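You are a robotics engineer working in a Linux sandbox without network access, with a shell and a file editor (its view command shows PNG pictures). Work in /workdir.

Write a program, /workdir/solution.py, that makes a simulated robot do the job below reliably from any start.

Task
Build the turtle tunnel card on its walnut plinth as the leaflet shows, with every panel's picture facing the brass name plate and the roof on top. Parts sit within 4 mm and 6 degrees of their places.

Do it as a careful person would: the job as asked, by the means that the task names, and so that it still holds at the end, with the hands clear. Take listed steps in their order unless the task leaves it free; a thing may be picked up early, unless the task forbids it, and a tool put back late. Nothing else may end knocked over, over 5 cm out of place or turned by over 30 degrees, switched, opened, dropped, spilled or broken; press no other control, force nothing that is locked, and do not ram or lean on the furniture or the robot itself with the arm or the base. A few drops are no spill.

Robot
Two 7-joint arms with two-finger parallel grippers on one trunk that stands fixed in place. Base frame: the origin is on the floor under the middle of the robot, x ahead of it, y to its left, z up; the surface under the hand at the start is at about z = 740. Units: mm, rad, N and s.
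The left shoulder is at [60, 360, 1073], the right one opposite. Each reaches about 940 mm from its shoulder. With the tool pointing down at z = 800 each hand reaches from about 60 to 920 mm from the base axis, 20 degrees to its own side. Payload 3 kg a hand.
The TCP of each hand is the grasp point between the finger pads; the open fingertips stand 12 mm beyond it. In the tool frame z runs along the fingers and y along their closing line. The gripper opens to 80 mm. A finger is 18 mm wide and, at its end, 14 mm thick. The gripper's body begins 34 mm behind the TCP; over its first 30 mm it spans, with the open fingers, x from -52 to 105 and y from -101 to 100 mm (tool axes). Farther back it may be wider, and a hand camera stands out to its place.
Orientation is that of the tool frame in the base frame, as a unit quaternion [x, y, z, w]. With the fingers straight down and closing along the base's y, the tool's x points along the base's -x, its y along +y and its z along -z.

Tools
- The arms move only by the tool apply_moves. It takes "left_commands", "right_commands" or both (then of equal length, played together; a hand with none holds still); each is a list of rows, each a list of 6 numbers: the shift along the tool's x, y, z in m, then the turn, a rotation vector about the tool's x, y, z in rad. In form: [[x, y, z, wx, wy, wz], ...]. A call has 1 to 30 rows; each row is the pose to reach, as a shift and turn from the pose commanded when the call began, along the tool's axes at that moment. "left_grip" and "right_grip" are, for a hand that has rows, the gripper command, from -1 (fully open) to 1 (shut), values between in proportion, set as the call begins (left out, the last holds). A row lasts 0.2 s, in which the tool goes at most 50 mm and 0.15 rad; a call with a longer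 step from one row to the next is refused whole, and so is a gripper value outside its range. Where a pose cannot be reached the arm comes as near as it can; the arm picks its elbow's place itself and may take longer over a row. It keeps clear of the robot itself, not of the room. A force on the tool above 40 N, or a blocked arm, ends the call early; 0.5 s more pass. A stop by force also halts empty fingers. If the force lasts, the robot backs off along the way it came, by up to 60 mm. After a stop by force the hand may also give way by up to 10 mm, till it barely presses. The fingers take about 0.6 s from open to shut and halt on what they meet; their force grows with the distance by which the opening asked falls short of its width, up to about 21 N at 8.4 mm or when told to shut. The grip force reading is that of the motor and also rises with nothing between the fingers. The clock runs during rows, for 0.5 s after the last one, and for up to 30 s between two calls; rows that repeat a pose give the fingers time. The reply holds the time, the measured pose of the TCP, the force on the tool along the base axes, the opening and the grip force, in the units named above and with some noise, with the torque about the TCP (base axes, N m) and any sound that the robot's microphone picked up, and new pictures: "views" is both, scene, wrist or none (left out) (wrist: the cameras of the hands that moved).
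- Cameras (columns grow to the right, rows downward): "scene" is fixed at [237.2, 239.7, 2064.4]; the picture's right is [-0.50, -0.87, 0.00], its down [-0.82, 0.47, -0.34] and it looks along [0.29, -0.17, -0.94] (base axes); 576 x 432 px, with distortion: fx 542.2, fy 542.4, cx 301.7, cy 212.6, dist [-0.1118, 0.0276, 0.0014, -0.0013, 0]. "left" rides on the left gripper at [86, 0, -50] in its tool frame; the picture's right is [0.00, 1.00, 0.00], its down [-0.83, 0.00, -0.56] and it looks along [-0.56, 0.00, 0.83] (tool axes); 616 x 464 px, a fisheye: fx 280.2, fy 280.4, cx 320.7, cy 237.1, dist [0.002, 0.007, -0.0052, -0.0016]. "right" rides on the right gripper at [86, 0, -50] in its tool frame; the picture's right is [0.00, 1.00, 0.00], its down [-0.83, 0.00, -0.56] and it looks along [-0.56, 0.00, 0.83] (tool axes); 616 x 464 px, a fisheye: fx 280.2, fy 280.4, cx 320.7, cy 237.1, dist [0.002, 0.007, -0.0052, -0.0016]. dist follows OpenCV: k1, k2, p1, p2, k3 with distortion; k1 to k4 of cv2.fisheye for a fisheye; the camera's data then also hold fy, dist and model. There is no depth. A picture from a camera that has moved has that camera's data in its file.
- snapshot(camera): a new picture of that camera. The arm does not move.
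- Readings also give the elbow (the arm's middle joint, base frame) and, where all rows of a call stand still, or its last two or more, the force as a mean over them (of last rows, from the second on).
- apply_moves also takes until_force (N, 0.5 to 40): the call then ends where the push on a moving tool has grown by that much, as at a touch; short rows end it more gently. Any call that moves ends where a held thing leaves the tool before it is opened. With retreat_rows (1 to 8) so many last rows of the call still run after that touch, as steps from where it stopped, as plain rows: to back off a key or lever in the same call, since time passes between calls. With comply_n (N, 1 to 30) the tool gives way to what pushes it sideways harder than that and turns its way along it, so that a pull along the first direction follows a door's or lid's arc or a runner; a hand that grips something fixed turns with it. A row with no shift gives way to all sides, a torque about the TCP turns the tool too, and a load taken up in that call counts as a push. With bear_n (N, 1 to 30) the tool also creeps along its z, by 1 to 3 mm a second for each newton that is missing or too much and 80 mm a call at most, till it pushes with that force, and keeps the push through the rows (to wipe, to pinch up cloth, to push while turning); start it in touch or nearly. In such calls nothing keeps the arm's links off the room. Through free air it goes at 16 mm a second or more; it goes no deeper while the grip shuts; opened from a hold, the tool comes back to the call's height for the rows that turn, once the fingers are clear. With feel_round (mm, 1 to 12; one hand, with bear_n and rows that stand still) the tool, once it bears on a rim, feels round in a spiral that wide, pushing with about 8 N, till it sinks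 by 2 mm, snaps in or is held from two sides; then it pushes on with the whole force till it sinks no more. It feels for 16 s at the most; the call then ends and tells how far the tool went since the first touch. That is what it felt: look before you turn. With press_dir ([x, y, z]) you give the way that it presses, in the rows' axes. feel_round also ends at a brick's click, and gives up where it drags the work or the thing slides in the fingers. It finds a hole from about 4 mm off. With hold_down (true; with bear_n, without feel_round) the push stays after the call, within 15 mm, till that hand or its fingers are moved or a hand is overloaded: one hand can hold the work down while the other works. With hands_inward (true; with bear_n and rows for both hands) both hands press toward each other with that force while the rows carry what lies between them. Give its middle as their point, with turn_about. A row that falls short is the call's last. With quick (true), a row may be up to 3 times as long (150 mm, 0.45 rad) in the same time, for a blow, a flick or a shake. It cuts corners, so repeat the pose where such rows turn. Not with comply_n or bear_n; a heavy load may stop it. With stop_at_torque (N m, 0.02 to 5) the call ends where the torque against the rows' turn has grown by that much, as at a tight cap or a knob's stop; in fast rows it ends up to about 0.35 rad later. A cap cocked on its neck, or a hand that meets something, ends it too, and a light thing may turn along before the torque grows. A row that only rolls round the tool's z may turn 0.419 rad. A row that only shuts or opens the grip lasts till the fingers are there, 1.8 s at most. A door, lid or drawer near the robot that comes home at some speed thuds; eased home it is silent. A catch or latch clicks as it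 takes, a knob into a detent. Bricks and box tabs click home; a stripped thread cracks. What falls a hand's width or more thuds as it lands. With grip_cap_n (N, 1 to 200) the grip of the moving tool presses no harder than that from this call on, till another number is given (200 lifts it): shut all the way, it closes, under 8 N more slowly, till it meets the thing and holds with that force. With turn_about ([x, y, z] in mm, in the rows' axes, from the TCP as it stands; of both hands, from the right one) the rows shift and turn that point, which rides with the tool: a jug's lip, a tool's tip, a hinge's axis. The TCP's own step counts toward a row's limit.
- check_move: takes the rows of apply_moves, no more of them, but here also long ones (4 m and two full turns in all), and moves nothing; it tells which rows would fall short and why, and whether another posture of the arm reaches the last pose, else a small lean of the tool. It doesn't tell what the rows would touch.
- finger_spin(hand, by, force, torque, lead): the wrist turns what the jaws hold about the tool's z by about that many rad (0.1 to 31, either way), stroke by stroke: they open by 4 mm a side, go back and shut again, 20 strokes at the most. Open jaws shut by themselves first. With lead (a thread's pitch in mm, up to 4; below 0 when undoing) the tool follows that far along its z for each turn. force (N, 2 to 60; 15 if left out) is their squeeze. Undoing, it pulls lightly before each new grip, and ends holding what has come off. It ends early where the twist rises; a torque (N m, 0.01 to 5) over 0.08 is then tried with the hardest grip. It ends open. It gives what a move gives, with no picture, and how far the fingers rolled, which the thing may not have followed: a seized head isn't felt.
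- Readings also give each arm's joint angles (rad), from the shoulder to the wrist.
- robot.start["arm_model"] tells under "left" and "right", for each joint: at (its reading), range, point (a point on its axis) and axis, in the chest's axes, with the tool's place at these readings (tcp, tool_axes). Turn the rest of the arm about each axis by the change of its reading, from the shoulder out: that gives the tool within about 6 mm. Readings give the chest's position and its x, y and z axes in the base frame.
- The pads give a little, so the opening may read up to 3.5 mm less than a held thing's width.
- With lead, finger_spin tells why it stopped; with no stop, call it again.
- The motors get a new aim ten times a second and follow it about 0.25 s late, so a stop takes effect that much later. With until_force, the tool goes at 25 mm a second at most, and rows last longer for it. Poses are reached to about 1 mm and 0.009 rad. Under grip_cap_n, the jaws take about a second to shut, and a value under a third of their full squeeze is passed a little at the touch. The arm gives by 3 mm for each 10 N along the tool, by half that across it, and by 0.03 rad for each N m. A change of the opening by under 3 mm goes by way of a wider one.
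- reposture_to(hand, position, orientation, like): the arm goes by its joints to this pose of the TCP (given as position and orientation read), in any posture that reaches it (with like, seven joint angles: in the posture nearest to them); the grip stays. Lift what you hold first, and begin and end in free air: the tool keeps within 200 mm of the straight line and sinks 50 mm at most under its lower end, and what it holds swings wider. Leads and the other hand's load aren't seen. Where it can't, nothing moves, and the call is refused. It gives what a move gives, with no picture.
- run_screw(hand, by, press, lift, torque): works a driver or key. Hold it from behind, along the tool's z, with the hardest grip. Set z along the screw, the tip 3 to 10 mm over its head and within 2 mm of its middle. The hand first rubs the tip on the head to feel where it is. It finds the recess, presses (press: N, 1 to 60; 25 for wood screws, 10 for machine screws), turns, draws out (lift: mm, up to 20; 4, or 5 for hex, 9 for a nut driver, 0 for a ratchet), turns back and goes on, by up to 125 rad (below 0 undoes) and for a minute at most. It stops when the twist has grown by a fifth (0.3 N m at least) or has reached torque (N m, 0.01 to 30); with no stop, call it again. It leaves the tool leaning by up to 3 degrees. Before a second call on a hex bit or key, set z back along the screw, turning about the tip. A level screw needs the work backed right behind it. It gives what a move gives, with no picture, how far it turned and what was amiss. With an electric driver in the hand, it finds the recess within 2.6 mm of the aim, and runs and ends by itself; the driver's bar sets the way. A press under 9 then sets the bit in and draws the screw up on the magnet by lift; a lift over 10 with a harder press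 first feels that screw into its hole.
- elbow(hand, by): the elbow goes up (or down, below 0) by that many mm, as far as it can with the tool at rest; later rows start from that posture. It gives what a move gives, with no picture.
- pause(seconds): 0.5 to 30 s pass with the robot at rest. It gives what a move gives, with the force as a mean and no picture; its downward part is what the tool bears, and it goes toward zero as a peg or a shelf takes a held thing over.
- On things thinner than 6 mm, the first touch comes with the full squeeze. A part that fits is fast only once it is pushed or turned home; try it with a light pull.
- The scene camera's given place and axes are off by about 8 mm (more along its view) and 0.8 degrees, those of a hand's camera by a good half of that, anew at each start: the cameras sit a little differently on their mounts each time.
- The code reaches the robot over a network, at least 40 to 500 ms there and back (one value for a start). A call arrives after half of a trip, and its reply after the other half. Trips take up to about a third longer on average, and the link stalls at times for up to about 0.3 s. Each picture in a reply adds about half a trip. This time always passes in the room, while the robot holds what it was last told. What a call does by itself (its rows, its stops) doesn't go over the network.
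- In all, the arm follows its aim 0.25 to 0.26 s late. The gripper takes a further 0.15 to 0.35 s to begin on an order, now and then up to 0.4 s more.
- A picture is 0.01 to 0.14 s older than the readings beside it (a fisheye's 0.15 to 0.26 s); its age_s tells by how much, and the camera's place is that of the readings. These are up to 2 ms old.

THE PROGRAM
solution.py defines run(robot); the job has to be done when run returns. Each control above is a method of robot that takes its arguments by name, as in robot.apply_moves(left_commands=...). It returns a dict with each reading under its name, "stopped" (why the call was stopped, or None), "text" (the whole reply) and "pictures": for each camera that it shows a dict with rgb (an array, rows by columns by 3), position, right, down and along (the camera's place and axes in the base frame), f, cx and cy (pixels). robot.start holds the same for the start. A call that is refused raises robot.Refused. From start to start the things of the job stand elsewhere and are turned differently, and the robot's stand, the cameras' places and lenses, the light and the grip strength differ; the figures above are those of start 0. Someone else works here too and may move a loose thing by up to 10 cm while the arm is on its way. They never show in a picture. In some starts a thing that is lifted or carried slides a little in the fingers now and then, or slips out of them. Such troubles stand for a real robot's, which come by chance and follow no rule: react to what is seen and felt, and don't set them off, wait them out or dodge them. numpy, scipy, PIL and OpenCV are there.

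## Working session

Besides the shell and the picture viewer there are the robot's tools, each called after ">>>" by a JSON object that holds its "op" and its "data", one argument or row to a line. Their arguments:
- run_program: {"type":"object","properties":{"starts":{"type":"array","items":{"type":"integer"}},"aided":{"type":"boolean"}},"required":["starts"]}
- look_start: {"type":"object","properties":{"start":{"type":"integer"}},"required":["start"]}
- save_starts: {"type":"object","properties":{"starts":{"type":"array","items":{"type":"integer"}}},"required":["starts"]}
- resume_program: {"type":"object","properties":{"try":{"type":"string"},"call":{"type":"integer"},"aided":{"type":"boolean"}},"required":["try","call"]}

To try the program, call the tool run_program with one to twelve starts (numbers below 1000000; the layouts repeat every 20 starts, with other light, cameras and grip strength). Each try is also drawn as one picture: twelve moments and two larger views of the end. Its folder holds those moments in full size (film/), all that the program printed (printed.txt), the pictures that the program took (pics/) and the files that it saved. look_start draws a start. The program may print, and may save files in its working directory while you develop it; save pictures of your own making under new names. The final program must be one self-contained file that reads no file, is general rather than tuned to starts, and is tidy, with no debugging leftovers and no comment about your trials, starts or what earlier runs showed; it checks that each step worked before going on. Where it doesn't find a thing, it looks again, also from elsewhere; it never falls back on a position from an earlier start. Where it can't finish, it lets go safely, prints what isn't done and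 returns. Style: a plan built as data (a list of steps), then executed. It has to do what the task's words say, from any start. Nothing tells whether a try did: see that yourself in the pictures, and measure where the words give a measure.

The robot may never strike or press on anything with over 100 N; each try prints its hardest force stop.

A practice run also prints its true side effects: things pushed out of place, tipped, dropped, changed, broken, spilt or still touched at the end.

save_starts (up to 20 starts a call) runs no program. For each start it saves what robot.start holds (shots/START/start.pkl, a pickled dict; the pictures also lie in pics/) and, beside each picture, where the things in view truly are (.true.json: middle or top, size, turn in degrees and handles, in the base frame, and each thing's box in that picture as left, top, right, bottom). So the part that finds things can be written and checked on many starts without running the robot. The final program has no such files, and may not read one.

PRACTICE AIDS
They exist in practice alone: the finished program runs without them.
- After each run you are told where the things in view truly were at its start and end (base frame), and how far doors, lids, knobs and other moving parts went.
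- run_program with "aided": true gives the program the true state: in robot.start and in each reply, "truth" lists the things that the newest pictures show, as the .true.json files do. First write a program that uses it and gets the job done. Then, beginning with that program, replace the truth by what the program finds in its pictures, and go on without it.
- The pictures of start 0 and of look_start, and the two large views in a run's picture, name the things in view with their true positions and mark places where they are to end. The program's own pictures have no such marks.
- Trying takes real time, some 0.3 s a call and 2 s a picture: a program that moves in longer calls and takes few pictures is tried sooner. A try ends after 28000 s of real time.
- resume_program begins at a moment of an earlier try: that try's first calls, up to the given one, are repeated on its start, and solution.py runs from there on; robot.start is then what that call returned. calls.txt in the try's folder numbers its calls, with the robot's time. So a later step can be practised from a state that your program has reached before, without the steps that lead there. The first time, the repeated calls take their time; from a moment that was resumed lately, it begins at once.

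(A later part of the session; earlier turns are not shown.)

```bash
cd /workdir; cat src/a_geometry.py src/b_shapes.py src/c_vision.py
```

```text
"""Builds the turtle tunnel card: two walls, five picture panels and the roof.

Poses are 4x4 matrices in the base frame, lengths are mm. In the frame of every
part x points to the back of the finished card, y to its left and z up.
"""
from dataclasses import dataclass, replace
from itertools import product

import cv2
import numpy as np
from scipy.spatial.transform import Rotation


# ------------------------------------------------------------------ geometry

def shift(x=0.0, y=0.0, z=0.0):
    pose = np.eye(4)
    pose[:3, 3] = x, y, z
    return pose


def turn(axis, degrees):
    pose = np.eye(4)
    pose[:3, :3] = Rotation.from_euler(axis, degrees, degrees=True).as_matrix()
    return pose


def from_vector(vector):
    """Pose from a shift (mm) and a rotation vector (rad)."""
    pose = shift(*vector[:3])
    pose[:3, :3] = Rotation.from_rotvec(vector[3:]).as_matrix()
    return pose


def pose_from(position, axes):
    pose = shift(*position)
    pose[:3, :3] = Rotation.from_matrix(np.array(axes).T).as_matrix()
    return pose


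def to_vector(pose):
    return np.r_[pose[:3, 3], Rotation.from_matrix(pose[:3, :3]).as_rotvec()]


def inverse(pose):
    return np.linalg.inv(pose)


def transform(pose, points):
    return np.asarray(points) @ pose[:3, :3].T + pose[:3, 3]


def between(start, end, share):
    return start @ from_vector(share * to_vector(inverse(start) @ end))


def gap(first, second):
    """Distance (mm) and angle (degrees) between two poses."""
    vector = to_vector(inverse(first) @ second)
    return np.linalg.norm(vector[:3]), np.degrees(np.linalg.norm(vector[3:]))


def heading(pose):
    return np.degrees(np.arctan2(pose[1, 0], pose[0, 0]))


def at_height(pose, z):
    return shift(z=z - pose[2, 3]) @ pose


def span(limit, step):
    """Evenly spaced values from -limit to limit."""
    return np.linspace(-limit, limit, 2 * int(round(limit / step)) + 1)


def crosses_box(origin, points, low, high):
    """Tells for each point whether the line from origin to it runs through the box."""
    direction = points - origin
    direction = np.where(np.abs(direction) < 1e-9, 1e-9, direction)
    first, second = (low - origin) / direction, (high - origin) / direction
    enter = np.minimum(first, second).max(axis=1)
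    leave = np.maximum(first, second).min(axis=1)
    return (enter < leave) & (enter < 1) & (leave > 0)


# ------------------------------------------------------------------ the parts of the kit

TABLE_Z = 740.0
BOARD_THICKNESS = 11.0
PLINTH_HEIGHT = 23.0
SLOT_Y = 56.55
WALL_HEIGHT = 82.0
TAB_HEIGHT = 11.0
TAB_Y = SLOT_Y + 3.0
TENON_DEPTH = 15.0
GROOVE_PITCH = 18.0
PANEL_HEIGHT = 80.0
ROOF_THICKNESS = 6.0
ROOF_HEIGHT = 27.0
AXES = np.eye(3)
NO_FACE = np.zeros(3)


class Shape:
    """Solid boxes, and sample points along the edges that show in a picture.

    A sample holds its place, the edge's direction, a direction across the edge,
    whether that side is brighter (1), darker (-1) or either (0), and the normals
    of two faces: it shows where just one of them is turned to the camera.
    A pair is two points, one on the part's own colour and one just off it.
    """

    def __init__(self):
        self.boxes = []
        self.samples = np.empty((0, 16))
        self.pairs = np.empty((0, 2, 3))

    def pair(self, on, off):
        """Adds a pair and its mirror image in y."""
        pair = np.array([on, off], float)
        self.pairs = np.concatenate([self.pairs, [pair, pair * (1, -1, 1)]])

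    def line(self, start, end, across, brighter, face, other_face):
        start, end = np.array(start, float), np.array(end, float)
        length = np.linalg.norm(end - start)
        count = max(1, int(length / 3))
        margin = min(1.5 / length, 0.35)
        shares = margin + (1 - 2 * margin) * (np.arange(count) + 0.5) / count
        rest = np.r_[(end - start) / length, across, face, other_face, brighter]
        rows = np.c_[start + np.outer(shares, end - start), np.tile(rest, (count, 1))]
        self.samples = np.vstack([self.samples, rows])
        return self

    def box(self, low, high, brighter=0, without=()):
        """A solid box and its outline, leaving out the edges of the faces (axis, side) given."""
        corners = np.array([low, high], float)
        self.boxes.append(corners)
        for along, i, j in product(range(3), (0, 1), (0, 1)):
            u, v = (along + 1) % 3, (along + 2) % 3
            if (u, i) in without or (v, j) in without:
                continue
            ends = corners.copy()
            ends[:, u], ends[:, v] = corners[i, u], corners[j, v]
            faces = AXES[u] * (2 * i - 1), AXES[v] * (2 * j - 1)
            self.line(*ends, -faces[0] - faces[1], brighter, *faces)
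        return self

    def add(self, other, pose):
        """Takes in the boxes and edges of another shape, which stands square to this one."""
        directions = (other.samples[:, 3:15].reshape(-1, 3) @ pose[:3, :3].T).reshape(-1, 12)
        self.samples = np.vstack([self.samples, np.c_[transform(pose, other.samples[:, :3]), directions, other.samples[:, 15]]])
        self.boxes += [np.sort(transform(pose, box), axis=0) for box in other.boxes]

    def patch(self, centre, half_x, half_y, brighter):
        """A rectangle on an upper face that is brighter or darker than that face."""
        for side in (-1, 1):
            for a, b in ((AXES[0] * half_x, AXES[1] * half_y), (AXES[1] * half_y, AXES[0] * half_x)):
                middle = np.array(centre) + side * a
                self.line(middle - b, middle + b, -side * a / np.linalg.norm(a), brighter, AXES[2], NO_FACE)
        return self


def plinth_shape():
    shape = Shape().box((-67.7, -75, -PLINTH_HEIGHT), (52.9, 75, 0), -1, without=[(2, 0)])
    shape.patch((-57.9, 0, 1.2), 6, 35, 1)
    for side in (-1, 1):
        shape.patch((0, side * SLOT_Y, 0), 30.3, 6.3, -1)
    for x in (-22, 0, 22):
        shape.pair((x, SLOT_Y - 12, 0), (x, SLOT_Y, 0))
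        shape.pair((x, SLOT_Y + 12, 0), (x, SLOT_Y, 0))
        shape.pair((2 * x - 8, 69, 0), (2 * x - 8, 85, 0))
        shape.pair((46, 35 + x, 0), (61, 35 + x, 0))
    for y in (6, 17, 28):
        shape.pair((-45, y, 0), (-58, y, 0))
    shape.pair((-58, 44, 0), (-58, 29, 0))
    for end in (-1, 1):
        shape.pair((end * 37, SLOT_Y, 0), (end * 24, SLOT_Y, 0))
    return shape


def wall_shape():
    """The origin is under the wall's body, and the grooves face its -y."""
    shape = Shape().box((-47.8, -6, 0), (47.8, 6, WALL_HEIGHT))
    shape.box((-15, 0, WALL_HEIGHT), (15, 6, WALL_HEIGHT + TAB_HEIGHT - 1), without=[(2, 0), (2, 1)])
    for groove, side in product(range(-2, 3), (-1, 1)):
        x = groove * GROOVE_PITCH
        across = -side * AXES[0]
        shape.line((x + side * 1.3, -6, 8), (x + side * 1.3, -6, WALL_HEIGHT - 6), across, -1, -AXES[1], NO_FACE)
        shape.line((x + side * 2.35, -6, WALL_HEIGHT), (x + side * 2.35, 0, WALL_HEIGHT), across, -1, AXES[2], NO_FACE)
    pairs = [((x + 5, -6, z), (x, -6, z)) for x in GROOVE_PITCH * np.arange(-2, 3) for z in (25, 65)]
    pairs += [((x, y, WALL_HEIGHT), (x, 3.3 * y, WALL_HEIGHT)) for x in (-43, -27, 27, 43) for y in (-3, 3)]
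    pairs += [((end * 44, y, z), (end * 52, y, z)) for end in (-1, 1) for y, z in ((3, 82), (-6, 50), (-6, 20))]
    shape.pairs = np.array(pairs, float)
    return shape


def panel_shape():
    """The origin is under the panel, and the picture faces its -x."""
    shape = Shape().box((-1, -55, 0), (1, 55, PANEL_HEIGHT))
    behind_holder = (shape.samples[:, 2] == 0) & (np.abs(shape.samples[:, 1]) < 44)
    shape.samples = shape.samples[~behind_holder]
    for z in range(10, 76, 9):
        shape.pair((-1, 51.5, z), (0, 59, z))
    for y in range(7, 52, 11):
        shape.pair((-1, y, 77), (0, y, 86))
    shape.pair((-1, 49, 5), (-1, 49, -6))
    return shape


def roof_shape():
    shape = Shape().box((-50, -72, 0), (50, 72, ROOF_THICKNESS), -1)
    shape.boxes.append(np.array([(-7, -25, ROOF_THICKNESS), (7, 25, ROOF_HEIGHT)]))
    for side in (-1, 1):
        shape.patch((0, side * TAB_Y, ROOF_THICKNESS), 15.8, 3.9, -1)
        for y in (10, 35, 60):
            shape.pair((side * 43, y, ROOF_THICKNESS), (side * 58, y, 0))
        for x in (14, 40):
            shape.pair((side * x, 67, ROOF_THICKNESS), (side * x, 80, 0))
    return shape


# ------------------------------------------------------------------ seeing

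FISHEYE_RIM = 295.0


def hand_boxes(opening):
    """Boxes in the tool frame that hold the gripper's body and its fingers."""
    inner = opening / 2
    boxes = [((-35, -101, -260), (35, 101, -33))]
    for low, high in (((-10, inner - 1, -7), (10, inner + 15, 13)), ((-12, inner + 5, -34), (12, inner + 26, -5))):
        boxes += [(low, high), ((low[0], -high[1], low[2]), (high[0], -low[1], high[2]))]
    return [np.array(box, float) for box in boxes]


class View:
    """One picture, with its camera and the solids that stood in its way."""

    def __init__(self, picture, hand=None, solids=()):
        self.picture, self.hand, self.solids = picture, hand, list(solids)
        self.given = pose_from(picture["position"], [picture["right"], picture["down"], picture["along"]])
        self.image = cv2.GaussianBlur(picture["rgb"].astype(np.float32), (0, 0), 0.6)

    @property
    def camera(self):
        if self.hand is None:
            return self.given
        return shift(*-self.hand.camera_offset) @ self.given @ self.hand.mount_error

    def pixels(self, points):
        """Pixels of points that are given in the camera's frame."""
        picture = self.picture
        x, y, z = points[..., 0], points[..., 1], points[..., 2]
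        k = [float(value) for value in picture["dist"]]
        if picture["model"] == "fisheye":
            radius = np.hypot(x, y) + 1e-6
            angle = np.minimum(np.arctan2(radius, z), 1.3)
            a = angle * angle
            scale = angle * (1 + a * (k[0] + a * (k[1] + a * (k[2] + a * k[3])))) / radius
            x, y = x * scale, y * scale
        else:
            z = np.maximum(z, 1)
            x, y = x / z, y / z
            a = x * x + y * y
            scale = 1 + a * (k[0] + a * (k[1] + a * k[4]))
            x, y = (x * scale + 2 * k[2] * x * y + k[3] * (a + 2 * x * x),
                    y * scale + k[2] * (a + 2 * y * y) + 2 * k[3] * x * y)
        return np.stack([picture["cx"] + picture["f"] * x, picture["cy"] + picture["fy"] * y], axis=-1)

    def project(self, points):
        return self.pixels(transform(inverse(self.camera), points))

    def within(self, pixels):
        height, width = self.image.shape[:2]
        u, v = pixels[..., 0], pixels[..., 1]
        inside = (u > 4) & (v > 4) & (u < width - 5) & (v < height - 5)
        if self.picture["model"] == "fisheye":
            inside &= np.hypot(u - self.picture["cx"], v - self.picture["cy"]) < FISHEYE_RIM
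        return inside

    def sees(self, points, things):
        """Tells which points lie in the picture with no hand or thing before them."""
        seen = self.within(self.project(points))
        solids = self.solids + [(thing.pose, thing.shape.boxes) for thing in things if thing.pose is not None]
        for pose, boxes in solids:
            back = inverse(pose)
            origin, local = transform(back, self.camera[:3, 3]), transform(back, points)
            for low, high in boxes:
                seen &= ~crosses_box(origin, local, low + 0.2, high - 0.2)
        return seen

    def edge_samples(self, thing, things):
        samples = thing.shape.samples
        sight = transform(inverse(thing.pose), self.camera[:3, 3]) - samples[:, :3]
        facing = [(sight * samples[:, k:k + 3]).sum(axis=1) > 0 for k in (9, 12)]
        samples = samples[facing[0] != facing[1]]
        return samples[self.sees(transform(thing.pose, samples[:, :3]), things)]

    def find_edges(self, pose, samples, radius):
        """Looks across each sample for its edge: (found, offset in pixels, normal in the picture)."""
        place = self.project(transform(pose, samples[:, :3]))
        along = self.project(transform(pose, samples[:, :3] + 0.5 * samples[:, 3:6])) - place
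        across = self.project(transform(pose, samples[:, :3] + 0.5 * samples[:, 6:9])) - place
        along /= np.linalg.norm(along, axis=1, keepdims=True) + 1e-9
        normal = along[:, ::-1] * (-1, 1)
        normal *= np.where((across * normal).sum(axis=1) < 0, -1, 1)[:, None]
        steps = np.arange(-radius - 1, radius + 1.01, 0.25)
        profile = 0
        for side in (-1, 0, 1):
            spots = ((place + side * along)[:, None] + steps[:, None] * normal[:, None]).astype(np.float32)
            profile = profile + cv2.remap(self.image, spots, None, cv2.INTER_CUBIC) / 3
        slope, steps = profile[:, 4:] - profile[:, :-4], steps[2:-2]
        strength = np.sqrt((slope ** 2).mean(axis=2))
        strength[slope.sum(axis=2) * samples[:, 15:] < 0] = 0
        middle = strength[:, 1:-1]
        peaks = (middle >= strength[:, :-2]) & (middle > strength[:, 2:]) & (middle > 3)
        merit = peaks * np.sqrt(middle) * np.exp(-0.5 * (steps[1:-1] / radius) ** 2)
        best, rows = merit.argmax(axis=1) + 1, np.arange(len(samples))
        before, top, after = (strength[rows, best + k] for k in (-1, 0, 1))
        offset = steps[best] + 0.125 * (before - after) / np.minimum(before - 2 * top + after, -1e-6)
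        return peaks.any(axis=1), offset, normal


def freedom(x, y, z, roll, pitch, yaw):
    """How far a pose may be off along (mm) and about (degrees) its own axes."""
    return np.r_[x, y, z, np.radians([roll, pitch, yaw])]


PROBES = [from_vector(1e-4 * row) for row in np.eye(6)]
WIDE = (12, 10, 8, 6, 4, 3, 2, 2)
NARROW = (5, 4, 3, 2, 2)


def fit(unknown, views, things, radii=NARROW, mounts=None):
    """Moves things till their edges match the pictures.

    unknown maps each thing to its freedom; things are all that may hide them;
    mounts maps hands to the freedom of their cameras, which are corrected along with them.
    """
    hands = mounts or {}
    owners = list(unknown) + list(hands)
    firsts = [thing.pose for thing in unknown] + [hand.mount_error for hand in hands]
    stiffness = 1 / np.concatenate([*unknown.values(), *hands.values()]) ** 2
    state = np.zeros(6 * len(owners))
    for radius in radii:
        slopes, offsets = [np.zeros((0, len(state)))], [np.zeros(0)]
        for view, thing in product(views, unknown):
            samples = view.edge_samples(thing, things)
            if not len(samples):
                continue
            found, offset, normal = view.find_edges(thing.pose, samples, radius)
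            points, normal = samples[found, :3], normal[found]
            relative = inverse(view.camera) @ thing.pose
            varied = {thing: [relative @ probe for probe in PROBES]}
            if view.hand in hands:
                varied[view.hand] = [inverse(probe) @ relative for probe in PROBES]
            place = view.pixels(transform(relative, points))
            slope = np.zeros((len(points), len(state)))
            for owner, poses in varied.items():
                for k, pose in enumerate(poses):
                    moved = view.pixels(transform(pose, points)) - place
                    slope[:, 6 * owners.index(owner) + k] = (moved * normal).sum(axis=1) / 1e-4
            slopes.append(slope)
            offsets.append(offset[found])
        slope, offset = np.vstack(slopes), np.concatenate(offsets)
        step = np.zeros_like(state)
        for scale in np.geomspace(radius, radius / 5, 10):
            weight = 1 / (1 + ((offset - slope @ step) / scale) ** 2) ** 2 / scale
            normal_matrix = slope.T @ (slope * weight[:, None]) + np.diag(stiffness)
            step = np.linalg.solve(normal_matrix, slope.T @ (weight * offset) - stiffness * state)
        state += step
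        for owner, first, vector in zip(owners, firsts, state.reshape(-1, 6)):
            setattr(owner, "pose" if owner in unknown else "mount_error", first @ from_vector(vector))


def support(thing, views, things):
    """Share of the thing's visible edge samples that the pictures bear out."""
    hits = total = 0
    for view in views:
        samples = view.edge_samples(thing, things)
        if len(samples):
            found, offset, _ = view.find_edges(thing.pose, samples, 2)
            hits += np.count_nonzero(found & (np.abs(offset) < 1))
            total += len(samples)
    return hits / max(total, 30)
```

```bash
cd /workdir; cat src/d_search.py src/e_motion.py
```

```text
def likeness(tones, colour):
    """How like the colour the tones (logarithms of red, green and blue) are, from 0 to 1."""
    difference = tones - np.log(np.array(colour, np.float32))
    brightness = difference.mean(axis=-1)
    tint = ((difference - brightness[..., None]) ** 2).sum(axis=-1)
    return np.exp(-0.5 * (tint / 0.2 ** 2 + (brightness / 0.5) ** 2))


def resemblance(thing, views, poses, pairs):
    """For each pose, how well the thing's colour ends in the pictures where the pairs say that it does."""
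    points = pairs.reshape(-1, 3).astype(np.float32)
    total = np.zeros(len(poses))
    for view in views:
        tones = np.log(cv2.GaussianBlur(view.image, (0, 0), 0.7) + 4)
        alike = likeness(tones, thing.colour).ravel()
        tones = tones.reshape(-1, 3)
        for first in range(0, len(poses), 20000):
            relative = (inverse(view.camera) @ poses[first:first + 20000]).astype(np.float32)
            pixels = view.pixels(points @ relative[:, :3, :3].transpose(0, 2, 1) + relative[:, None, :3, 3])
            inside = view.within(pixels)
            index = np.where(inside, np.rint(pixels) @ np.float32([1, view.image.shape[1]]), 0).astype(int)
            on, off = index[:, 0::2], index[:, 1::2]
            contrast = np.minimum(np.abs(tones[on] - tones[off]) @ np.float32([1.2, 1.2, 1.2]), 1)
            total[first:first + 20000] += (alike[on] * contrast * (inside[:, 0::2] & inside[:, 1::2])).mean(axis=1)
    return total / len(views)


def spread_poses(centre, reach_x, reach_y, step, orientations):
    """Every orientation at every point of a level grid about the centre."""
    x, y = np.meshgrid(span(reach_x, step), span(reach_y, step))
    poses = np.repeat((centre @ np.array(orientations))[:, None], x.size, axis=1)
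    poses[:, :, :3, 3] += np.outer(x, centre[:3, 0]) + np.outer(y, centre[:3, 1])
    return poses.reshape(-1, 4, 4)


def likeliest(thing, views, poses, count):
    """The few distinct poses that resemble the pictures most, each with its resemblance."""
    pairs = thing.shape.pairs
    for stride, keep in ((7, 30000), (3, 3000)):
        if len(poses) > keep:
            poses = poses[np.argsort(-resemblance(thing, views, poses, pairs[::stride]))[:keep]]
    merits = resemblance(thing, views, poses, pairs)
    chosen = []
    for index in np.argsort(-merits)[:500]:
        if all(np.any(np.greater(gap(poses[index], pose), (8, 12))) for pose, _ in chosen):
            chosen.append((poses[index], merits[index]))
            if len(chosen) == count:
                break
    return chosen


def settle(thing, guesses, loose, views, things, radii=WIDE):
    """Fits the thing from each guess and keeps the best. Returns how well the pictures bear that out."""
    results = []
    for guess in guesses:
        thing.pose = guess
        fit({thing: loose}, views, things, radii)
        backing = support(thing, views, things)
        results.append((backing * np.sqrt(resemblance(thing, views, thing.pose[None], thing.shape.pairs)[0] + 0.01),
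                        backing, thing.pose))
    _, backing, thing.pose = max(results, key=lambda result: result[0])
    return backing


# ------------------------------------------------------------------ moving

DOWN = turn("y", 180)
CAMERA_PLACE = np.array([86.0, 0.0, -50.0])
CAMERA_AXIS = np.array([-0.562, 0.0, 0.827])
MOST_ROWS = 30
PLAIN_POSTURE = np.array([0.0, 0.4, 0.0, 1.9, 0.0, 0.85, 0.0])
POSTURE_PULL = 1e-5 * np.array([0.01, 0.01, 6.0, 0.01, 1.0, 0.01, 0.01])
LEAST_ELBOW_BEND, EASY_ELBOW_BEND = 0.55, 0.85


class Trouble(Exception):
    """Something did not go as it should."""


class Hand:
    """One arm: its readings, its kinematics, the pose that it was told last and its camera's calibration."""

    def __init__(self, side, start):
        self.side = side
        self.sign = 1 if side == "left" else -1
        model = {name: np.array(value) for name, value in start["arm_model"][side].items()}
        chest = pose_from(start["chest position"], start["chest axes"])
        self.pivots, self.axes = transform(chest, model["point"]), model["axis"] @ chest[:3, :3].T
        self.first_joints, self.limits = model["at"], model["range"]
        self.mount_error = np.eye(4)
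        self.camera_offset = np.zeros(3)
        self.read(start)
        self.first_tool = self.aim = self.tool
        self.aim_doubt = 1.0

    def read(self, reply):
        self.tool = shift(*reply[f"{self.side}_position"])
        self.tool[:3, :3] = Rotation.from_quat(reply[f"{self.side}_orientation"]).as_matrix()
        self.opening = reply[f"{self.side}_gripper_width"]
        self.force = np.array(reply.get(f"{self.side}_mean force", reply[f"{self.side}_contact_force"]))
        self.torque = np.array(reply[f"{self.side}_wrist_torque"])
        self.joints = np.array(reply[f"{self.side}_joint angles"])

    def chain(self, joints):
        """The tool's pose at these joint angles, and how it moves (m, rad) with each of them."""
        motion, pivots, axes = np.eye(4), [], []
        turns = Rotation.from_rotvec(self.axes * (joints - self.first_joints)[:, None]).as_matrix()
        for pivot, axis, rotation in zip(self.pivots, self.axes, turns):
            pivots.append(transform(motion, pivot))
            axes.append(motion[:3, :3] @ axis)
            step = shift(*pivot - rotation @ pivot)
            step[:3, :3] = rotation
            motion = motion @ step
        tool = motion @ self.first_tool
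        return tool, np.c_[np.cross(axes, tool[:3, 3] - pivots) / 1000, axes].T

    def posture(self, pose):
        """Joint angles for this pose with little twist in the arm, or None if it is out of reach."""
        plain = PLAIN_POSTURE.copy()
        plain[0] = np.radians(self.bearing(pose[:3, 3]))
        plain[6] = plain[0] - np.radians(self.swing(pose))
        joints, low, high = plain, self.limits[:, 0] + 0.1, self.limits[:, 1] - 0.1
        low[3] = LEAST_ELBOW_BEND
        for _ in range(25):
            tool, slopes = self.chain(joints)
            error = np.r_[(pose - tool)[:3, 3] / 1000, Rotation.from_matrix(pose[:3, :3] @ tool[:3, :3].T).as_rotvec()]
            step = np.linalg.solve(slopes.T @ slopes + np.diag(POSTURE_PULL),
                                   slopes.T @ error + POSTURE_PULL * (plain - joints))
            joints = np.clip(joints + step / max(1, np.abs(step).max() / 0.3), low, high)
            if np.abs(step).max() < 1e-3:
                break
        return joints if np.linalg.norm(error) < 2e-3 else None

    def swing(self, pose):
        """Turn of the hand in degrees: 0 with its camera looking ahead, 90 looking inward."""
        return (-self.sign * (heading(pose @ turn("z", 90)) - 90) + 90) % 360 - 90

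    def can_reach(self, pose):
        joints = self.posture(pose)
        return joints is not None and joints[3] > EASY_ELBOW_BEND and -50 < self.swing(pose) < 185

    def bearing(self, point):
        """Degrees by which the arm turns inward to point at this place."""
        x, y, _ = point - self.pivots[0]
        return -self.sign * np.degrees(np.arctan2(y, x))

    def viewpoint(self, target, swing, tilt, distance, lowest):
        """A pose within reach, no lower than lowest, from which the camera sees the target.

        The fingers tilt away from the shoulder, so that the forearm need not roll.
        """
        pose = shift(*target)
        for _ in range(4):
            bearing = self.bearing(pose[:3, 3])
            pointing = turn("z", -self.sign * bearing) @ turn("y", -tilt) @ turn("z", self.sign * (bearing - swing)) @ DOWN
            pose = shift(*target) @ pointing @ shift(*(-CAMERA_PLACE - distance * CAMERA_AXIS))
        pose = at_height(pose, max(pose[2, 3], lowest))
        inward = shift(*0.02 * (self.pivots[0] - pose[:3, 3]) * (1, 1, 0))
        for _ in range(25):
            if self.can_reach(pose):
                return pose
            pose = inward @ pose
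        raise Trouble(f"the {self.side} hand cannot get to where it would look from")


def trace(start, waypoints, pace):
    """Poses through the waypoints, at most pace mm apart, that start and end each leg gently."""
    poses = []
    for end in waypoints:
        distance, angle = gap(start, end)
        if max(distance, angle) < 0.01 and poses:
            continue
        count = max(1, int(np.ceil(max(distance / pace, angle / 7.0))))
        steps = np.array([0.5] + [1.0] * (count - 1) + [0.5]) if count > 1 else np.ones(1)
        poses += [between(start, end, share) for share in np.cumsum(steps) / steps.sum()]
        start = end
    return poses


class Arms:
    """Moves the hands and takes pictures."""

    def __init__(self, robot):
        self.robot = robot
        self.hands = [Hand(side, robot.start) for side in ("left", "right")]

    def other(self, hand):
        return self.hands[1 - self.hands.index(hand)]

    def take_reply(self, hand, end, reply):
        """Reads the reply to a move to end. Returns why that was stopped, or None."""
        for each in self.hands:
            each.read(reply)
        hand.aim = end
        if reply["stopped"]:
            hand.aim, hand.aim_doubt = hand.tool, 4.0
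        return reply["stopped"]

    def play(self, hand, poses, opening=None, **options):
        """One call along these poses. Returns why it was stopped, or None."""
        back = inverse(hand.aim)
        options[f"{hand.side}_commands"] = [(to_vector(back @ pose) * (1e-3, 1e-3, 1e-3, 1, 1, 1)).tolist() for pose in poses]
        if opening is not None:
            options[f"{hand.side}_grip"] = 1 - min(opening, 80) / 40
        hand.aim_doubt += gap(hand.aim, poses[-1])[0] / 300
        return self.take_reply(hand, poses[-1], self.robot.apply_moves(**options))

    def move(self, hand, waypoints, pace=30.0, opening=None):
        """Moves the hand through free air in straight lines."""
        poses = trace(hand.aim, waypoints, pace) + [waypoints[-1]]
        for first in range(0, len(poses), MOST_ROWS):
            stopped = self.play(hand, poses[first:first + MOST_ROWS], opening)
            if stopped:
                raise Trouble(f"a move was stopped: {stopped}")
        distance, angle = gap(hand.aim, hand.tool)
        # The tool lands scattered about its aim, so each landing tells a little about where that is.
        hand.aim_doubt += 10 * (distance > 2.5)
        gain = hand.aim_doubt / (hand.aim_doubt + 1)
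        hand.aim, hand.aim_doubt = between(hand.aim, hand.tool, gain), gain
        if distance > 6 or angle > 2.5:
            raise Trouble(f"the {hand.side} hand fell short of its aim")

    def travel(self, hand, end):
        """Moves the hand through free air by its joints, which keeps the arm untwisted, near a straight line."""
        joints = hand.posture(end)
        if joints is None:
            raise Trouble(f"the {hand.side} hand cannot reach far enough")
        middle = hand.chain((hand.joints + joints) / 2)[0]
        stray = middle[:3, 3] - (hand.aim + end)[:3, 3] / 2
        if gap(hand.aim, end)[0] > 80 and (stray[2] < -8 or np.linalg.norm(stray) > 40):
            self.travel(hand, shift(*-stray) @ middle)
            return self.travel(hand, end)
        try:
            reply = self.robot.reposture_to(hand=hand.side, position=end[:3, 3].tolist(), like=joints.tolist(),
                                            orientation=Rotation.from_matrix(end[:3, :3]).as_quat().tolist())
        except self.robot.Refused:
            return self.move(hand, [end])
        hand.aim_doubt = 0.3
        stopped = self.take_reply(hand, end, reply)
        if stopped:
            raise Trouble(f"a move was stopped: {stopped}")

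    def feel(self, hand, end, force, pace):
        """Moves straight to end, or till the push has grown by force. Tells whether something is in the way."""
        start, before = hand.aim, hand.force
        poses = trace(start, [end], max(pace, gap(start, end)[0] / (MOST_ROWS - 5)))
        stopped = self.play(hand, poses + [end] * 2, until_force=force)
        way = end[:3, 3] - start[:3, 3]
        if stopped:
            hand.aim = between(start, end, (hand.tool[:3, 3] - start[:3, 3]) @ way / (way @ way))
        return bool(stopped) or (before - hand.force) @ way / np.linalg.norm(way) > 0.7 * force

    def grip(self, hand, opening):
        self.play(hand, [hand.aim] * 3, opening)

    def look(self, hand):
        picture = self.robot.snapshot(camera=hand.side)["pictures"][hand.side]
        return View(picture, hand, [(each.tool, hand_boxes(each.opening)) for each in self.hands])
```

```bash
cd /workdir; cat src/f_plan.py src/g_builder.py
```

```text
# ------------------------------------------------------------------ the plan

@dataclass(frozen=True, eq=False)
class Kind:
    """How one kind of part stands before use, and how it is gripped and joined."""
    shape: Shape
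    rest_height: float      # of its origin over the board
    stances: list           # the orientations that it may have there
    search_area: tuple      # how far about the plinth it is looked for
    search_step: float
    slack: np.ndarray       # how far a fit may move it from a guess
    grips: list             # (tool pose in the part's frame, width), the best first
    play: float             # how much wider than the part the fingers open to take it
    entry: float            # height over its place at which it starts to engage
    hover: float            # height over its place at which it clears the card
    symmetries: tuple = (np.eye(4),)


@dataclass(eq=False)
class Thing:
    name: str
    kind: Kind
    colour: tuple
    pose: np.ndarray = None

    @property
    def shape(self):
        return self.kind.shape


@dataclass(frozen=True, eq=False)
class Step:
    """Puts one part in its place, which is given in the plinth's frame."""
    name: str
    kind: Kind
    colour: tuple
    place: np.ndarray
    rests_on_walls: bool = True


def both_ways(grips, width):
    return [(grip @ turn("z", half), width) for grip in grips for half in (0, 180)]


ACROSS = turn("z", 90) @ DOWN
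PLINTH = Kind(plinth_shape(), PLINTH_HEIGHT, [turn("z", yaw) for yaw in span(45, 5)], (240, 400), 5.0,
              freedom(10, 10, 10, 0.01, 0.01, 5), [], 0, 0, 0)
WALL = Kind(wall_shape(), TENON_DEPTH, [turn("z", 0), turn("z", 180)], (130, 130), 2.5, freedom(4, 4, 1, 1, 1, 4),
            both_ways([shift(z=WALL_HEIGHT - 12) @ turn("y", -lean) @ DOWN for lean in (0, 10)], 12), 24, TENON_DEPTH, 40)
PANEL = Kind(panel_shape(), 0, [turn("y", lean) for lean in (-4, 0, 4)], (150, 330), 3.0, freedom(4, 4, 0.2, 0.1, 3, 3),
             both_ways([shift(0, side * offset, PANEL_HEIGHT - 4.5) @ turn("x", -side * lean) @ ACROSS
                        for offset, lean in ((0, 0), (0, 8), (12, 14), (25, 20), (30, 25)) for side in (1, -1)], 2),
             22, WALL_HEIGHT - 1, 108)
ROOF = Kind(roof_shape(), -4, [turn("z", yaw) for yaw in range(0, 180, 6)], (300, 450), 6.0, freedom(6, 6, 5, 6, 6, 5),
            both_ways([shift(z=20.5) @ turn("x", lean) @ ACROSS for lean in (0, 8, -8, 14, -14)], 13)
            + both_ways([shift(z=20.5) @ DOWN], 48), 26, TAB_HEIGHT, 35,
            (turn("z", 0), turn("z", 180)))
WALNUT, IVORY = (118, 84, 66), (175, 163, 140)

PLAN = [
    Step("left wall", WALL, IVORY, shift(y=SLOT_Y), rests_on_walls=False),
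    Step("right wall", WALL, IVORY, shift(y=-SLOT_Y) @ turn("z", 180), rests_on_walls=False),
    Step("blue bubble panel", PANEL, (46, 61, 99), shift(2 * GROOVE_PITCH, 0, 1)),
    Step("teal wave panel", PANEL, (54, 112, 105), shift(GROOVE_PITCH, 0, 1)),
    Step("green turtle panel", PANEL, (83, 117, 54), shift(0, 0, 1)),
    Step("pink coral panel", PANEL, (159, 92, 94), shift(-GROOVE_PITCH, 0, 1)),
    Step("cream window panel", PANEL, (154, 142, 110), shift(-2 * GROOVE_PITCH, 0, 1)),
    Step("roof", ROOF, WALNUT, shift(z=WALL_HEIGHT)),
]


# ------------------------------------------------------------------ the workbench as the robot knows it

SURE, CERTAIN = 0.6, 0.8
LOOK_HEIGHT = 135.0
GRIPPER_BODY = np.array([(-52, -101, -260), (105, 101, -34)], float)
ON_BOARD = freedom(1.5, 1.5, 0.01, 0.01, 0.01, 1)
IN_SLOT = freedom(0.7, 0.4, 0.1, 0.2, 0.1, 0.4)
UNKNOWN_MOUNT = freedom(5, 5, 8, 0.8, 0.8, 0.8)
KNOWN_MOUNT = freedom(0.7, 0.7, 1, 0.2, 0.2, 0.2)
LOOKS = ((-20, 0), (40, -18), (90, 0), (150, 0))


class Bench:
    """Knows where the things are, looks for them, and gets the hands about among them."""

    def __init__(self, arms):
        self.arms, self.hands = arms, arms.hands
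        self.plinth = Thing("plinth", PLINTH, WALNUT)
        self.parts = {step: Thing(step.name, step.kind, step.colour) for step in PLAN}
        self.things = [self.plinth, *self.parts.values()]
        self.built = []

    # ---- getting about

    def level(self, height):
        return TABLE_Z + BOARD_THICKNESS + PLINTH_HEIGHT + height

    def go(self, hand, end):
        """Takes the hand to end, passing over all things."""
        first, last = (at_height(pose, max(self.level(LOOK_HEIGHT), pose[2, 3])) for pose in (hand.aim, end))
        if first[2, 3] > hand.aim[2, 3] + 2:
            self.arms.move(hand, [first])
        if max(gap(hand.aim, last)) > 2:
            self.arms.travel(hand, last)
        if last[2, 3] > end[2, 3] + 2:
            self.arms.move(hand, [end])

    def park(self, hand):
        self.go(hand, shift(480, self.plinth.pose[1, 3] + hand.sign * 370, self.level(245)) @ DOWN)

    def park_both(self):
        for hand in sorted(self.hands, key=lambda hand: hand.tool[2, 3]):
            self.park(hand)

    def look_from(self, hand, target, swing, tilt, distance):
        self.go(hand, hand.viewpoint(target, swing, tilt, distance, self.level(LOOK_HEIGHT)))
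        return self.arms.look(hand)

    def watch_pose(self, hand):
        """From here the hand's camera sees the other hand work on the card."""
        return hand.viewpoint(transform(self.plinth.pose, (0, 0, 85)), 65, 40, 255, self.level(LOOK_HEIGHT))

    def is_watching(self, hand):
        return gap(hand.aim, self.watch_pose(hand))[0] < 20

    def watch(self, hand):
        if not self.is_watching(hand):
            self.arms.grip(hand, 80)
            self.go(hand, self.watch_pose(hand))

    def sideways(self, hand, pose):
        """How far this pose lies from the card toward the hand's own side."""
        return hand.sign * (pose[1, 3] - self.plinth.pose[1, 3])

    def is_clear(self, pose, boxes, part, margin=3):
        """Tells whether boxes at this pose keep off all things but the part."""
        for thing in self.things:
            if thing is not part and thing.pose is not None:
                points = transform(inverse(pose) @ thing.pose, thing.shape.samples[:, :3])
                if any(np.all((points > low - margin) & (points < high + margin), axis=1).any() for low, high in boxes):
                    return False
        return True

    # ---- the card

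    def set_plinth(self, pose):
        self.plinth.pose = pose
        for step in self.built:
            self.parts[step].pose = pose @ step.place

    def card(self):
        """The plinth and the walls in it, as one thing, and all things that may hide it."""
        shape, walls = plinth_shape(), [step for step in self.built if step.kind is WALL]
        for step in walls:
            shape.add(step.kind.shape, step.place)
        card = Thing("card", replace(PLINTH, shape=shape), WALNUT, self.plinth.pose)
        return card, [card] + [part for step, part in self.parts.items() if step not in walls]

    def place_of(self, step):
        """Where the step's part belongs, going by the walls as they stand once they are in."""
        if not step.rests_on_walls:
            return self.plinth.pose @ step.place
        x = step.place[0, 3]
        left, right = (transform(inverse(self.plinth.pose) @ self.parts[wall].pose, (side * x, 0, WALL_HEIGHT))
                       for wall, side in zip(PLAN, (1, -1)))
        middle, across = (left + right) / 2, left - right
        yaw = np.degrees(np.arctan2(-across[0], across[1]))
        return self.plinth.pose @ shift(middle[0], middle[1], step.place[2, 3]) @ turn("z", yaw)

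    def measure(self, part, guesses, loose):
        """Fits the part and the card together to pictures from both hands. Returns how well these bear that out."""
        views = [self.arms.look(hand) for hand in self.hands]
        walls = [self.parts[step] for step in self.built if step.kind is WALL]
        unknown = {self.plinth: ON_BOARD, part: loose, **dict.fromkeys(walls, IN_SLOT)}
        plinth, mounts, results = self.plinth.pose, [hand.mount_error for hand in self.hands], []
        for guess in guesses:
            self.set_plinth(plinth)
            part.pose = guess
            fit(unknown, views, self.things, NARROW, dict.fromkeys(self.hands, KNOWN_MOUNT))
            card, things = self.card()
            backing = support(part, views, things), support(card, views, things)
            results.append((backing, [thing.pose for thing in unknown]))
            for hand, mount in zip(self.hands, mounts):
                hand.mount_error = mount
            if backing[0] > CERTAIN:
                break
        backing, poses = max(results, key=lambda result: result[0])
        for thing, pose in zip(unknown, poses):
            thing.pose = pose
        if min(backing) < SURE:
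            self.set_plinth(plinth)
        return min(backing)

    # ---- finding things

    def find_plinth(self):
        """Looks from ever new places till the plinth is found. Returns the last pictures."""
        card, _ = self.card()
        poses = spread_poses(shift(660, 0, self.level(0)), *PLINTH.search_area, PLINTH.search_step, PLINTH.stances)
        for x, y in ((540, 230), (620, 150), (460, 150)):
            for hand in sorted(self.hands, key=lambda hand: hand.sign * hand.tool[1, 3]):
                self.go(hand, shift(x, hand.sign * y, self.level(275)) @ DOWN)
            views, results = [self.arms.look(hand) for hand in self.hands], []
            for view in views:
                guesses = [pose for pose, _ in likeliest(card, [view], poses, 3)]
                results.append((settle(card, guesses, PLINTH.slack, [view], [card]), card.pose))
            backing, pose = max(results, key=lambda result: result[0])
            if backing > SURE:
                self.set_plinth(pose)
                return views
        raise Trouble("the plinth is not to be seen")

    def check_card(self):
        """Looks whether the card has moved, and finds it again if it has."""
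        for attempt in range(2):
            views = []
            for hand in self.hands:
                self.park(self.arms.other(hand))
                views.append(self.look_from(hand, self.plinth.pose[:3, 3], 40, 15, 230))
            card, things = self.card()
            guesses = [card.pose] + [pose for pose, _ in likeliest(
                card, views, spread_poses(card.pose, 120, 120, 3, [turn("z", yaw) for yaw in span(30, 3)]), 4)]
            if settle(card, guesses, freedom(6, 6, 0.01, 0.01, 0.01, 4), views, things) > SURE:
                self.set_plinth(at_height(card.pose, self.plinth.pose[2, 3]))
                return
            if not attempt:
                self.find_plinth()
        raise Trouble("the card is not to be seen")

    def survey(self):
        """Finds the plinth, calibrates the hands' cameras on it, and finds the parts."""
        overview = self.find_plinth()
        close, wide, centre = [], list(overview), self.plinth.pose[:3, 3]
        for hand in self.hands:
            self.park(self.arms.other(hand))
            offsets = []
            for swing, tilt in ((-35, 0), (30, 28), (60, -15), (125, 0)):
                close.append(self.look_from(hand, centre, swing, tilt, 200))
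                offsets.append(close[-1].given[:3, 3] - transform(hand.tool, CAMERA_PLACE))
            hand.camera_offset = np.mean(offsets, axis=0)
            for swing, tilt, distance in ((40, 0, 300), (0, 15, 260)):
                wide.append(self.look_from(hand, centre + (0, hand.sign * 230, 0), swing, tilt, distance))
        mounts = dict.fromkeys(self.hands, UNKNOWN_MOUNT)
        fit({self.plinth: PLINTH.slack}, close, self.things, (24, 20, 16, 14) + WIDE, mounts)
        fit({self.plinth: PLINTH.slack}, close + wide, self.things, NARROW, mounts)
        if support(self.plinth, close, self.things) < SURE:
            raise Trouble("the pictures of the plinth do not agree")
        for step in PLAN:
            self.search(step, overview + close[0:2] + close[4:6] if step.kind is WALL else wide)

    def search(self, step, views):
        """Looks in the pictures for the part as it stands before use. Its pose is None if it is not there."""
        part, kind = self.parts[step], step.kind
        centre = shift(0, 200 * np.sign(step.place[1, 3]), kind.rest_height - PLINTH_HEIGHT)
        poses = spread_poses(self.plinth.pose @ centre, *kind.search_area, kind.search_step, kind.stances)
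        guesses = [pose for pose, _ in likeliest(part, views, poses[self.is_vacant(poses[:, :3, 3], part)], 3)]
        if settle(part, guesses, kind.slack, views, self.things) < SURE or not self.is_vacant(part.pose[None, :3, 3], part):
            part.pose = None

    def is_vacant(self, places, part):
        """Tells which places on the board no other thing stands on."""
        vacant = np.ones(len(places), bool)
        for thing in self.things:
            if thing is not part and thing.pose is not None:
                low, high = thing.shape.boxes[0]
                local = transform(inverse(thing.pose), places)
                vacant &= np.any((local < low - 12)[:, :2] | (local > high + 12)[:, :2], axis=1)
        return vacant

    def look_around(self, step):
        """Looks again for the card, and from ever more places for the step's part."""
        self.check_card()
        part, centre = self.parts[step], self.plinth.pose[:3, 3]
        spots = [centre + (-20, side * 220, 0) for side in (-1, 1)] + [centre]
        if part.pose is not None:
            spots.insert(0, np.r_[part.pose[:2, 3], centre[2]])
        for spot in spots:
            hand = max(self.hands, key=lambda hand: self.sideways(hand, shift(*spot)))
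            self.park(self.arms.other(hand))
            views = [self.look_from(hand, spot, swing, tilt, 240) for swing, tilt in LOOKS]
            part.pose = None
            self.search(step, views)
            if part.pose is None:
                self.hunt(step, views, spot)
            if part.pose is not None:
                return
        raise Trouble("the part is not to be seen")

    def hunt(self, step, views, spot):
        pass


# ------------------------------------------------------------------ building

TRIES = 4
IN_FINGERS = freedom(4, 0.05, 4, 0.05, 4, 0.05)
SLIDES = [shift(z=depth) @ turn("y", angle) for angle in (0, -7, 7, -14, 14) for depth in (0, 4, 8, 12)]
NUDGES = [(0, 0), (0, 0), (0, 0.9), (0, -0.9), (0.9, 0), (-0.9, 0), (0, 1.8), (0, -1.8)]


@dataclass
class Load:
    """A part in a hand."""
    hand: Hand
    part: Thing
    hold: np.ndarray        # the part's pose in the tool frame
    width: float
    origin: np.ndarray      # where the part was taken from

    def is_held(self):
        return self.hand.opening > 0.6

    def tool_for(self, pose):
        return pose @ inverse(self.hold)


def squared(hold):
    """The hold as the pads make it: they centre the part and turn it flat against them."""
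    axis = np.argmax(np.abs(hold[1, :3]))
    twist = np.cross(hold[:3, axis] * np.sign(hold[1, axis]), AXES[1])
    hold = from_vector(np.r_[0, 0, 0, twist]) @ hold
    return shift(y=-hold[1, 3]) @ hold


class Builder:
    """Carries out the plan, step by step."""

    def __init__(self, robot):
        self.arms = Arms(robot)
        self.bench = Bench(self.arms)
        self.load = None

    def choose_grip(self, step):
        """(hand, grip, width, symmetry) that serves both where the part is and at its place."""
        bench = self.bench
        part, place = bench.parts[step], bench.place_of(step)
        for hand in sorted(bench.hands, key=lambda hand: -bench.sideways(hand, part.pose)):
            for (grip, width), symmetry in product(step.kind.grips, step.kind.symmetries):
                start, end = part.pose @ grip, place @ symmetry @ grip
                poses = start, at_height(start, bench.level(LOOK_HEIGHT + 30)), end, shift(z=step.kind.hover) @ end
                if (hand.swing(end) < 135 and all(map(hand.can_reach, poses))
                        and all(bench.is_clear(pose, [GRIPPER_BODY], part) for pose in (start, end))):
                    return hand, grip, width, symmetry
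        raise Trouble("no grip reaches both the part and its place")

    def take(self, step):
        """Looks closely at the part and picks it up. Returns the symmetry to place it with."""
        arms, bench = self.arms, self.bench
        part = bench.parts[step]
        hand, grip, width, symmetry = self.choose_grip(step)
        other = arms.other(hand)
        has_room = bench.sideways(hand, part.pose) > 100
        if not (has_room and bench.is_watching(other)):
            bench.park(other)
        views = [bench.look_from(hand, transform(part.pose, part.shape.boxes[0].mean(axis=0)), 35, 10, 200)]
        if has_room:
            bench.watch(other)
        over = part.pose @ shift(z=35) @ grip
        high = max(over[2, 3], bench.level(LOOK_HEIGHT))
        bench.go(hand, shift(-45, hand.sign * 25) @ at_height(over, high))
        arms.grip(hand, width + step.kind.play)
        views.append(arms.look(hand))
        if settle(part, [part.pose], step.kind.slack * (0.5, 0.5, 1, 1, 0.5, 0.5), views, bench.things, NARROW) < SURE:
            raise Trouble("the part is not where it was")
        over = part.pose @ shift(z=35) @ grip
        arms.move(hand, [at_height(over, high), over])
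        if arms.feel(hand, part.pose @ grip, 6, 4):
            raise Trouble("the fingers met something on the way to the part")
        arms.grip(hand, 0)
        if not max(0.5, width - 3.5) < hand.opening < width + 2:
            raise Trouble("the fingers did not close on the part")
        self.load = Load(hand, part, squared(inverse(hand.tool) @ part.pose), hand.opening, part.pose)
        arms.move(hand, [part.pose @ shift(z=25) @ grip], pace=8)
        return symmetry

    def carry(self, pose):
        """Lifts the load clear of all things and brings it to this pose."""
        hand, end = self.load.hand, self.load.tool_for(pose)
        high = max(end[2, 3], hand.aim[2, 3], self.bench.level(LOOK_HEIGHT))
        self.arms.move(hand, [at_height(hand.aim, high), at_height(end, high), end])

    def measure_load(self):
        """Sees how the part sits in the fingers, in which it may have slid, and where the card is."""
        load = self.load
        tool, axes = load.hand.tool, np.abs(load.hold[:3, :3].T)
        if not load.is_held():
            raise Trouble("the part has left the fingers")
        loose = np.r_[axes @ IN_FINGERS[:3], axes @ IN_FINGERS[3:]]
        if self.bench.measure(load.part, [tool @ slide @ load.hold for slide in SLIDES], loose) < SURE:
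            raise Trouble("the part or the card is not as it should be")
        load.hold = squared(inverse(tool) @ load.part.pose)

    def insert(self, step, symmetry):
        """Lowers the load into its place, lifting it and aiming anew whenever it catches."""
        def tool_over(height, nudge=(0, 0)):
            return self.load.tool_for(self.bench.place_of(step) @ shift(*nudge, height) @ symmetry)

        arms, hand, entry = self.arms, self.load.hand, step.kind.entry
        self.carry(self.bench.place_of(step) @ shift(z=step.kind.hover) @ symmetry)
        self.bench.watch(arms.other(hand))
        self.measure_load()
        for nudge in NUDGES:
            arms.move(hand, [tool_over(entry + 6)], pace=10)
            self.measure_load()
            arms.move(hand, [tool_over(entry + 2.5, nudge)])
            for height, force, pace, aside in ((entry - 5, 5, 1, nudge), (min(entry - 6, 6), 6, 4, (0, 0)), (-2, 4, 1.5, (0, 0))):
                if arms.feel(hand, tool_over(height, aside), force, pace):
                    break
            if not self.load.is_held():
                raise Trouble("the part has left the fingers")
            if hand.tool[2, 3] - tool_over(0)[2, 3] < 2.5:
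                return
        raise Trouble("the part does not go in")

    def release(self):
        """Opens the fingers just enough, and draws them straight up."""
        hand, width = self.load.hand, self.load.width
        self.arms.grip(hand, width + 3.6)
        self.load = None
        self.arms.move(hand, [shift(z=30) @ hand.aim], pace=8)
        self.arms.move(hand, [at_height(hand.aim, self.bench.level(LOOK_HEIGHT + 20))], opening=40)

    def put_back(self):
        """Sets the load down where it came from."""
        load, arms = self.load, self.arms
        over = load.tool_for(load.origin @ shift(z=50))
        high = self.bench.level(LOOK_HEIGHT + 70)
        arms.move(load.hand, [at_height(load.hand.aim, high)], pace=8)
        arms.move(load.hand, [at_height(over, high), over])
        arms.feel(load.hand, load.tool_for(load.origin @ shift(z=-1)), 4, 2)
        self.release()

    def is_in_place(self, step):
        place = self.bench.plinth.pose @ step.place
        gaps = [gap(self.bench.parts[step].pose, place @ symmetry) for symmetry in step.kind.symmetries]
        return any(distance < 3 and angle < 4 for distance, angle in gaps)

    def join(self, step):
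        bench = self.bench
        symmetry = self.take(step)
        self.insert(step, symmetry)
        self.release()
        backing = bench.measure(bench.parts[step], [bench.place_of(step) @ symmetry], freedom(1, 1, 1, 1, 1, 1))
        if backing < SURE or not self.is_in_place(step):
            raise Trouble("the part is not in its place")

    def free_hands(self):
        """Leaves both hands empty and open."""
        if self.load is not None and self.load.is_held():
            try:
                self.put_back()
            except Trouble as trouble:
                print(f"While putting the {self.load.part.name if self.load else 'part'} back: {trouble}.")
        if self.load is not None:
            self.release()
        self.bench.park_both()
        for hand in self.arms.hands:
            self.arms.grip(hand, 80)

    def carry_out(self, step):
        bench = self.bench
        for attempt in range(TRIES):
            try:
                if attempt or bench.parts[step].pose is None:
                    bench.look_around(step)
                if not self.is_in_place(step):
                    self.join(step)
                bench.built.append(step)
                return
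            except Trouble as trouble:
                print(f"{step.name}: {trouble}.")
                self.free_hands()
        raise Trouble(f"the {step.name} could not be placed")

    def build(self, plan):
        self.bench.survey()
        for step in plan:
            self.carry_out(step)
        self.bench.park_both()


def run(robot):
    builder = Builder(robot)
    try:
        builder.build(PLAN)
    except Trouble as trouble:
        missing = [step.name for step in PLAN if step not in builder.bench.built]
        print(f"Stopped, as {trouble}. Not in place: {', '.join(missing) or 'nothing'}.")
```

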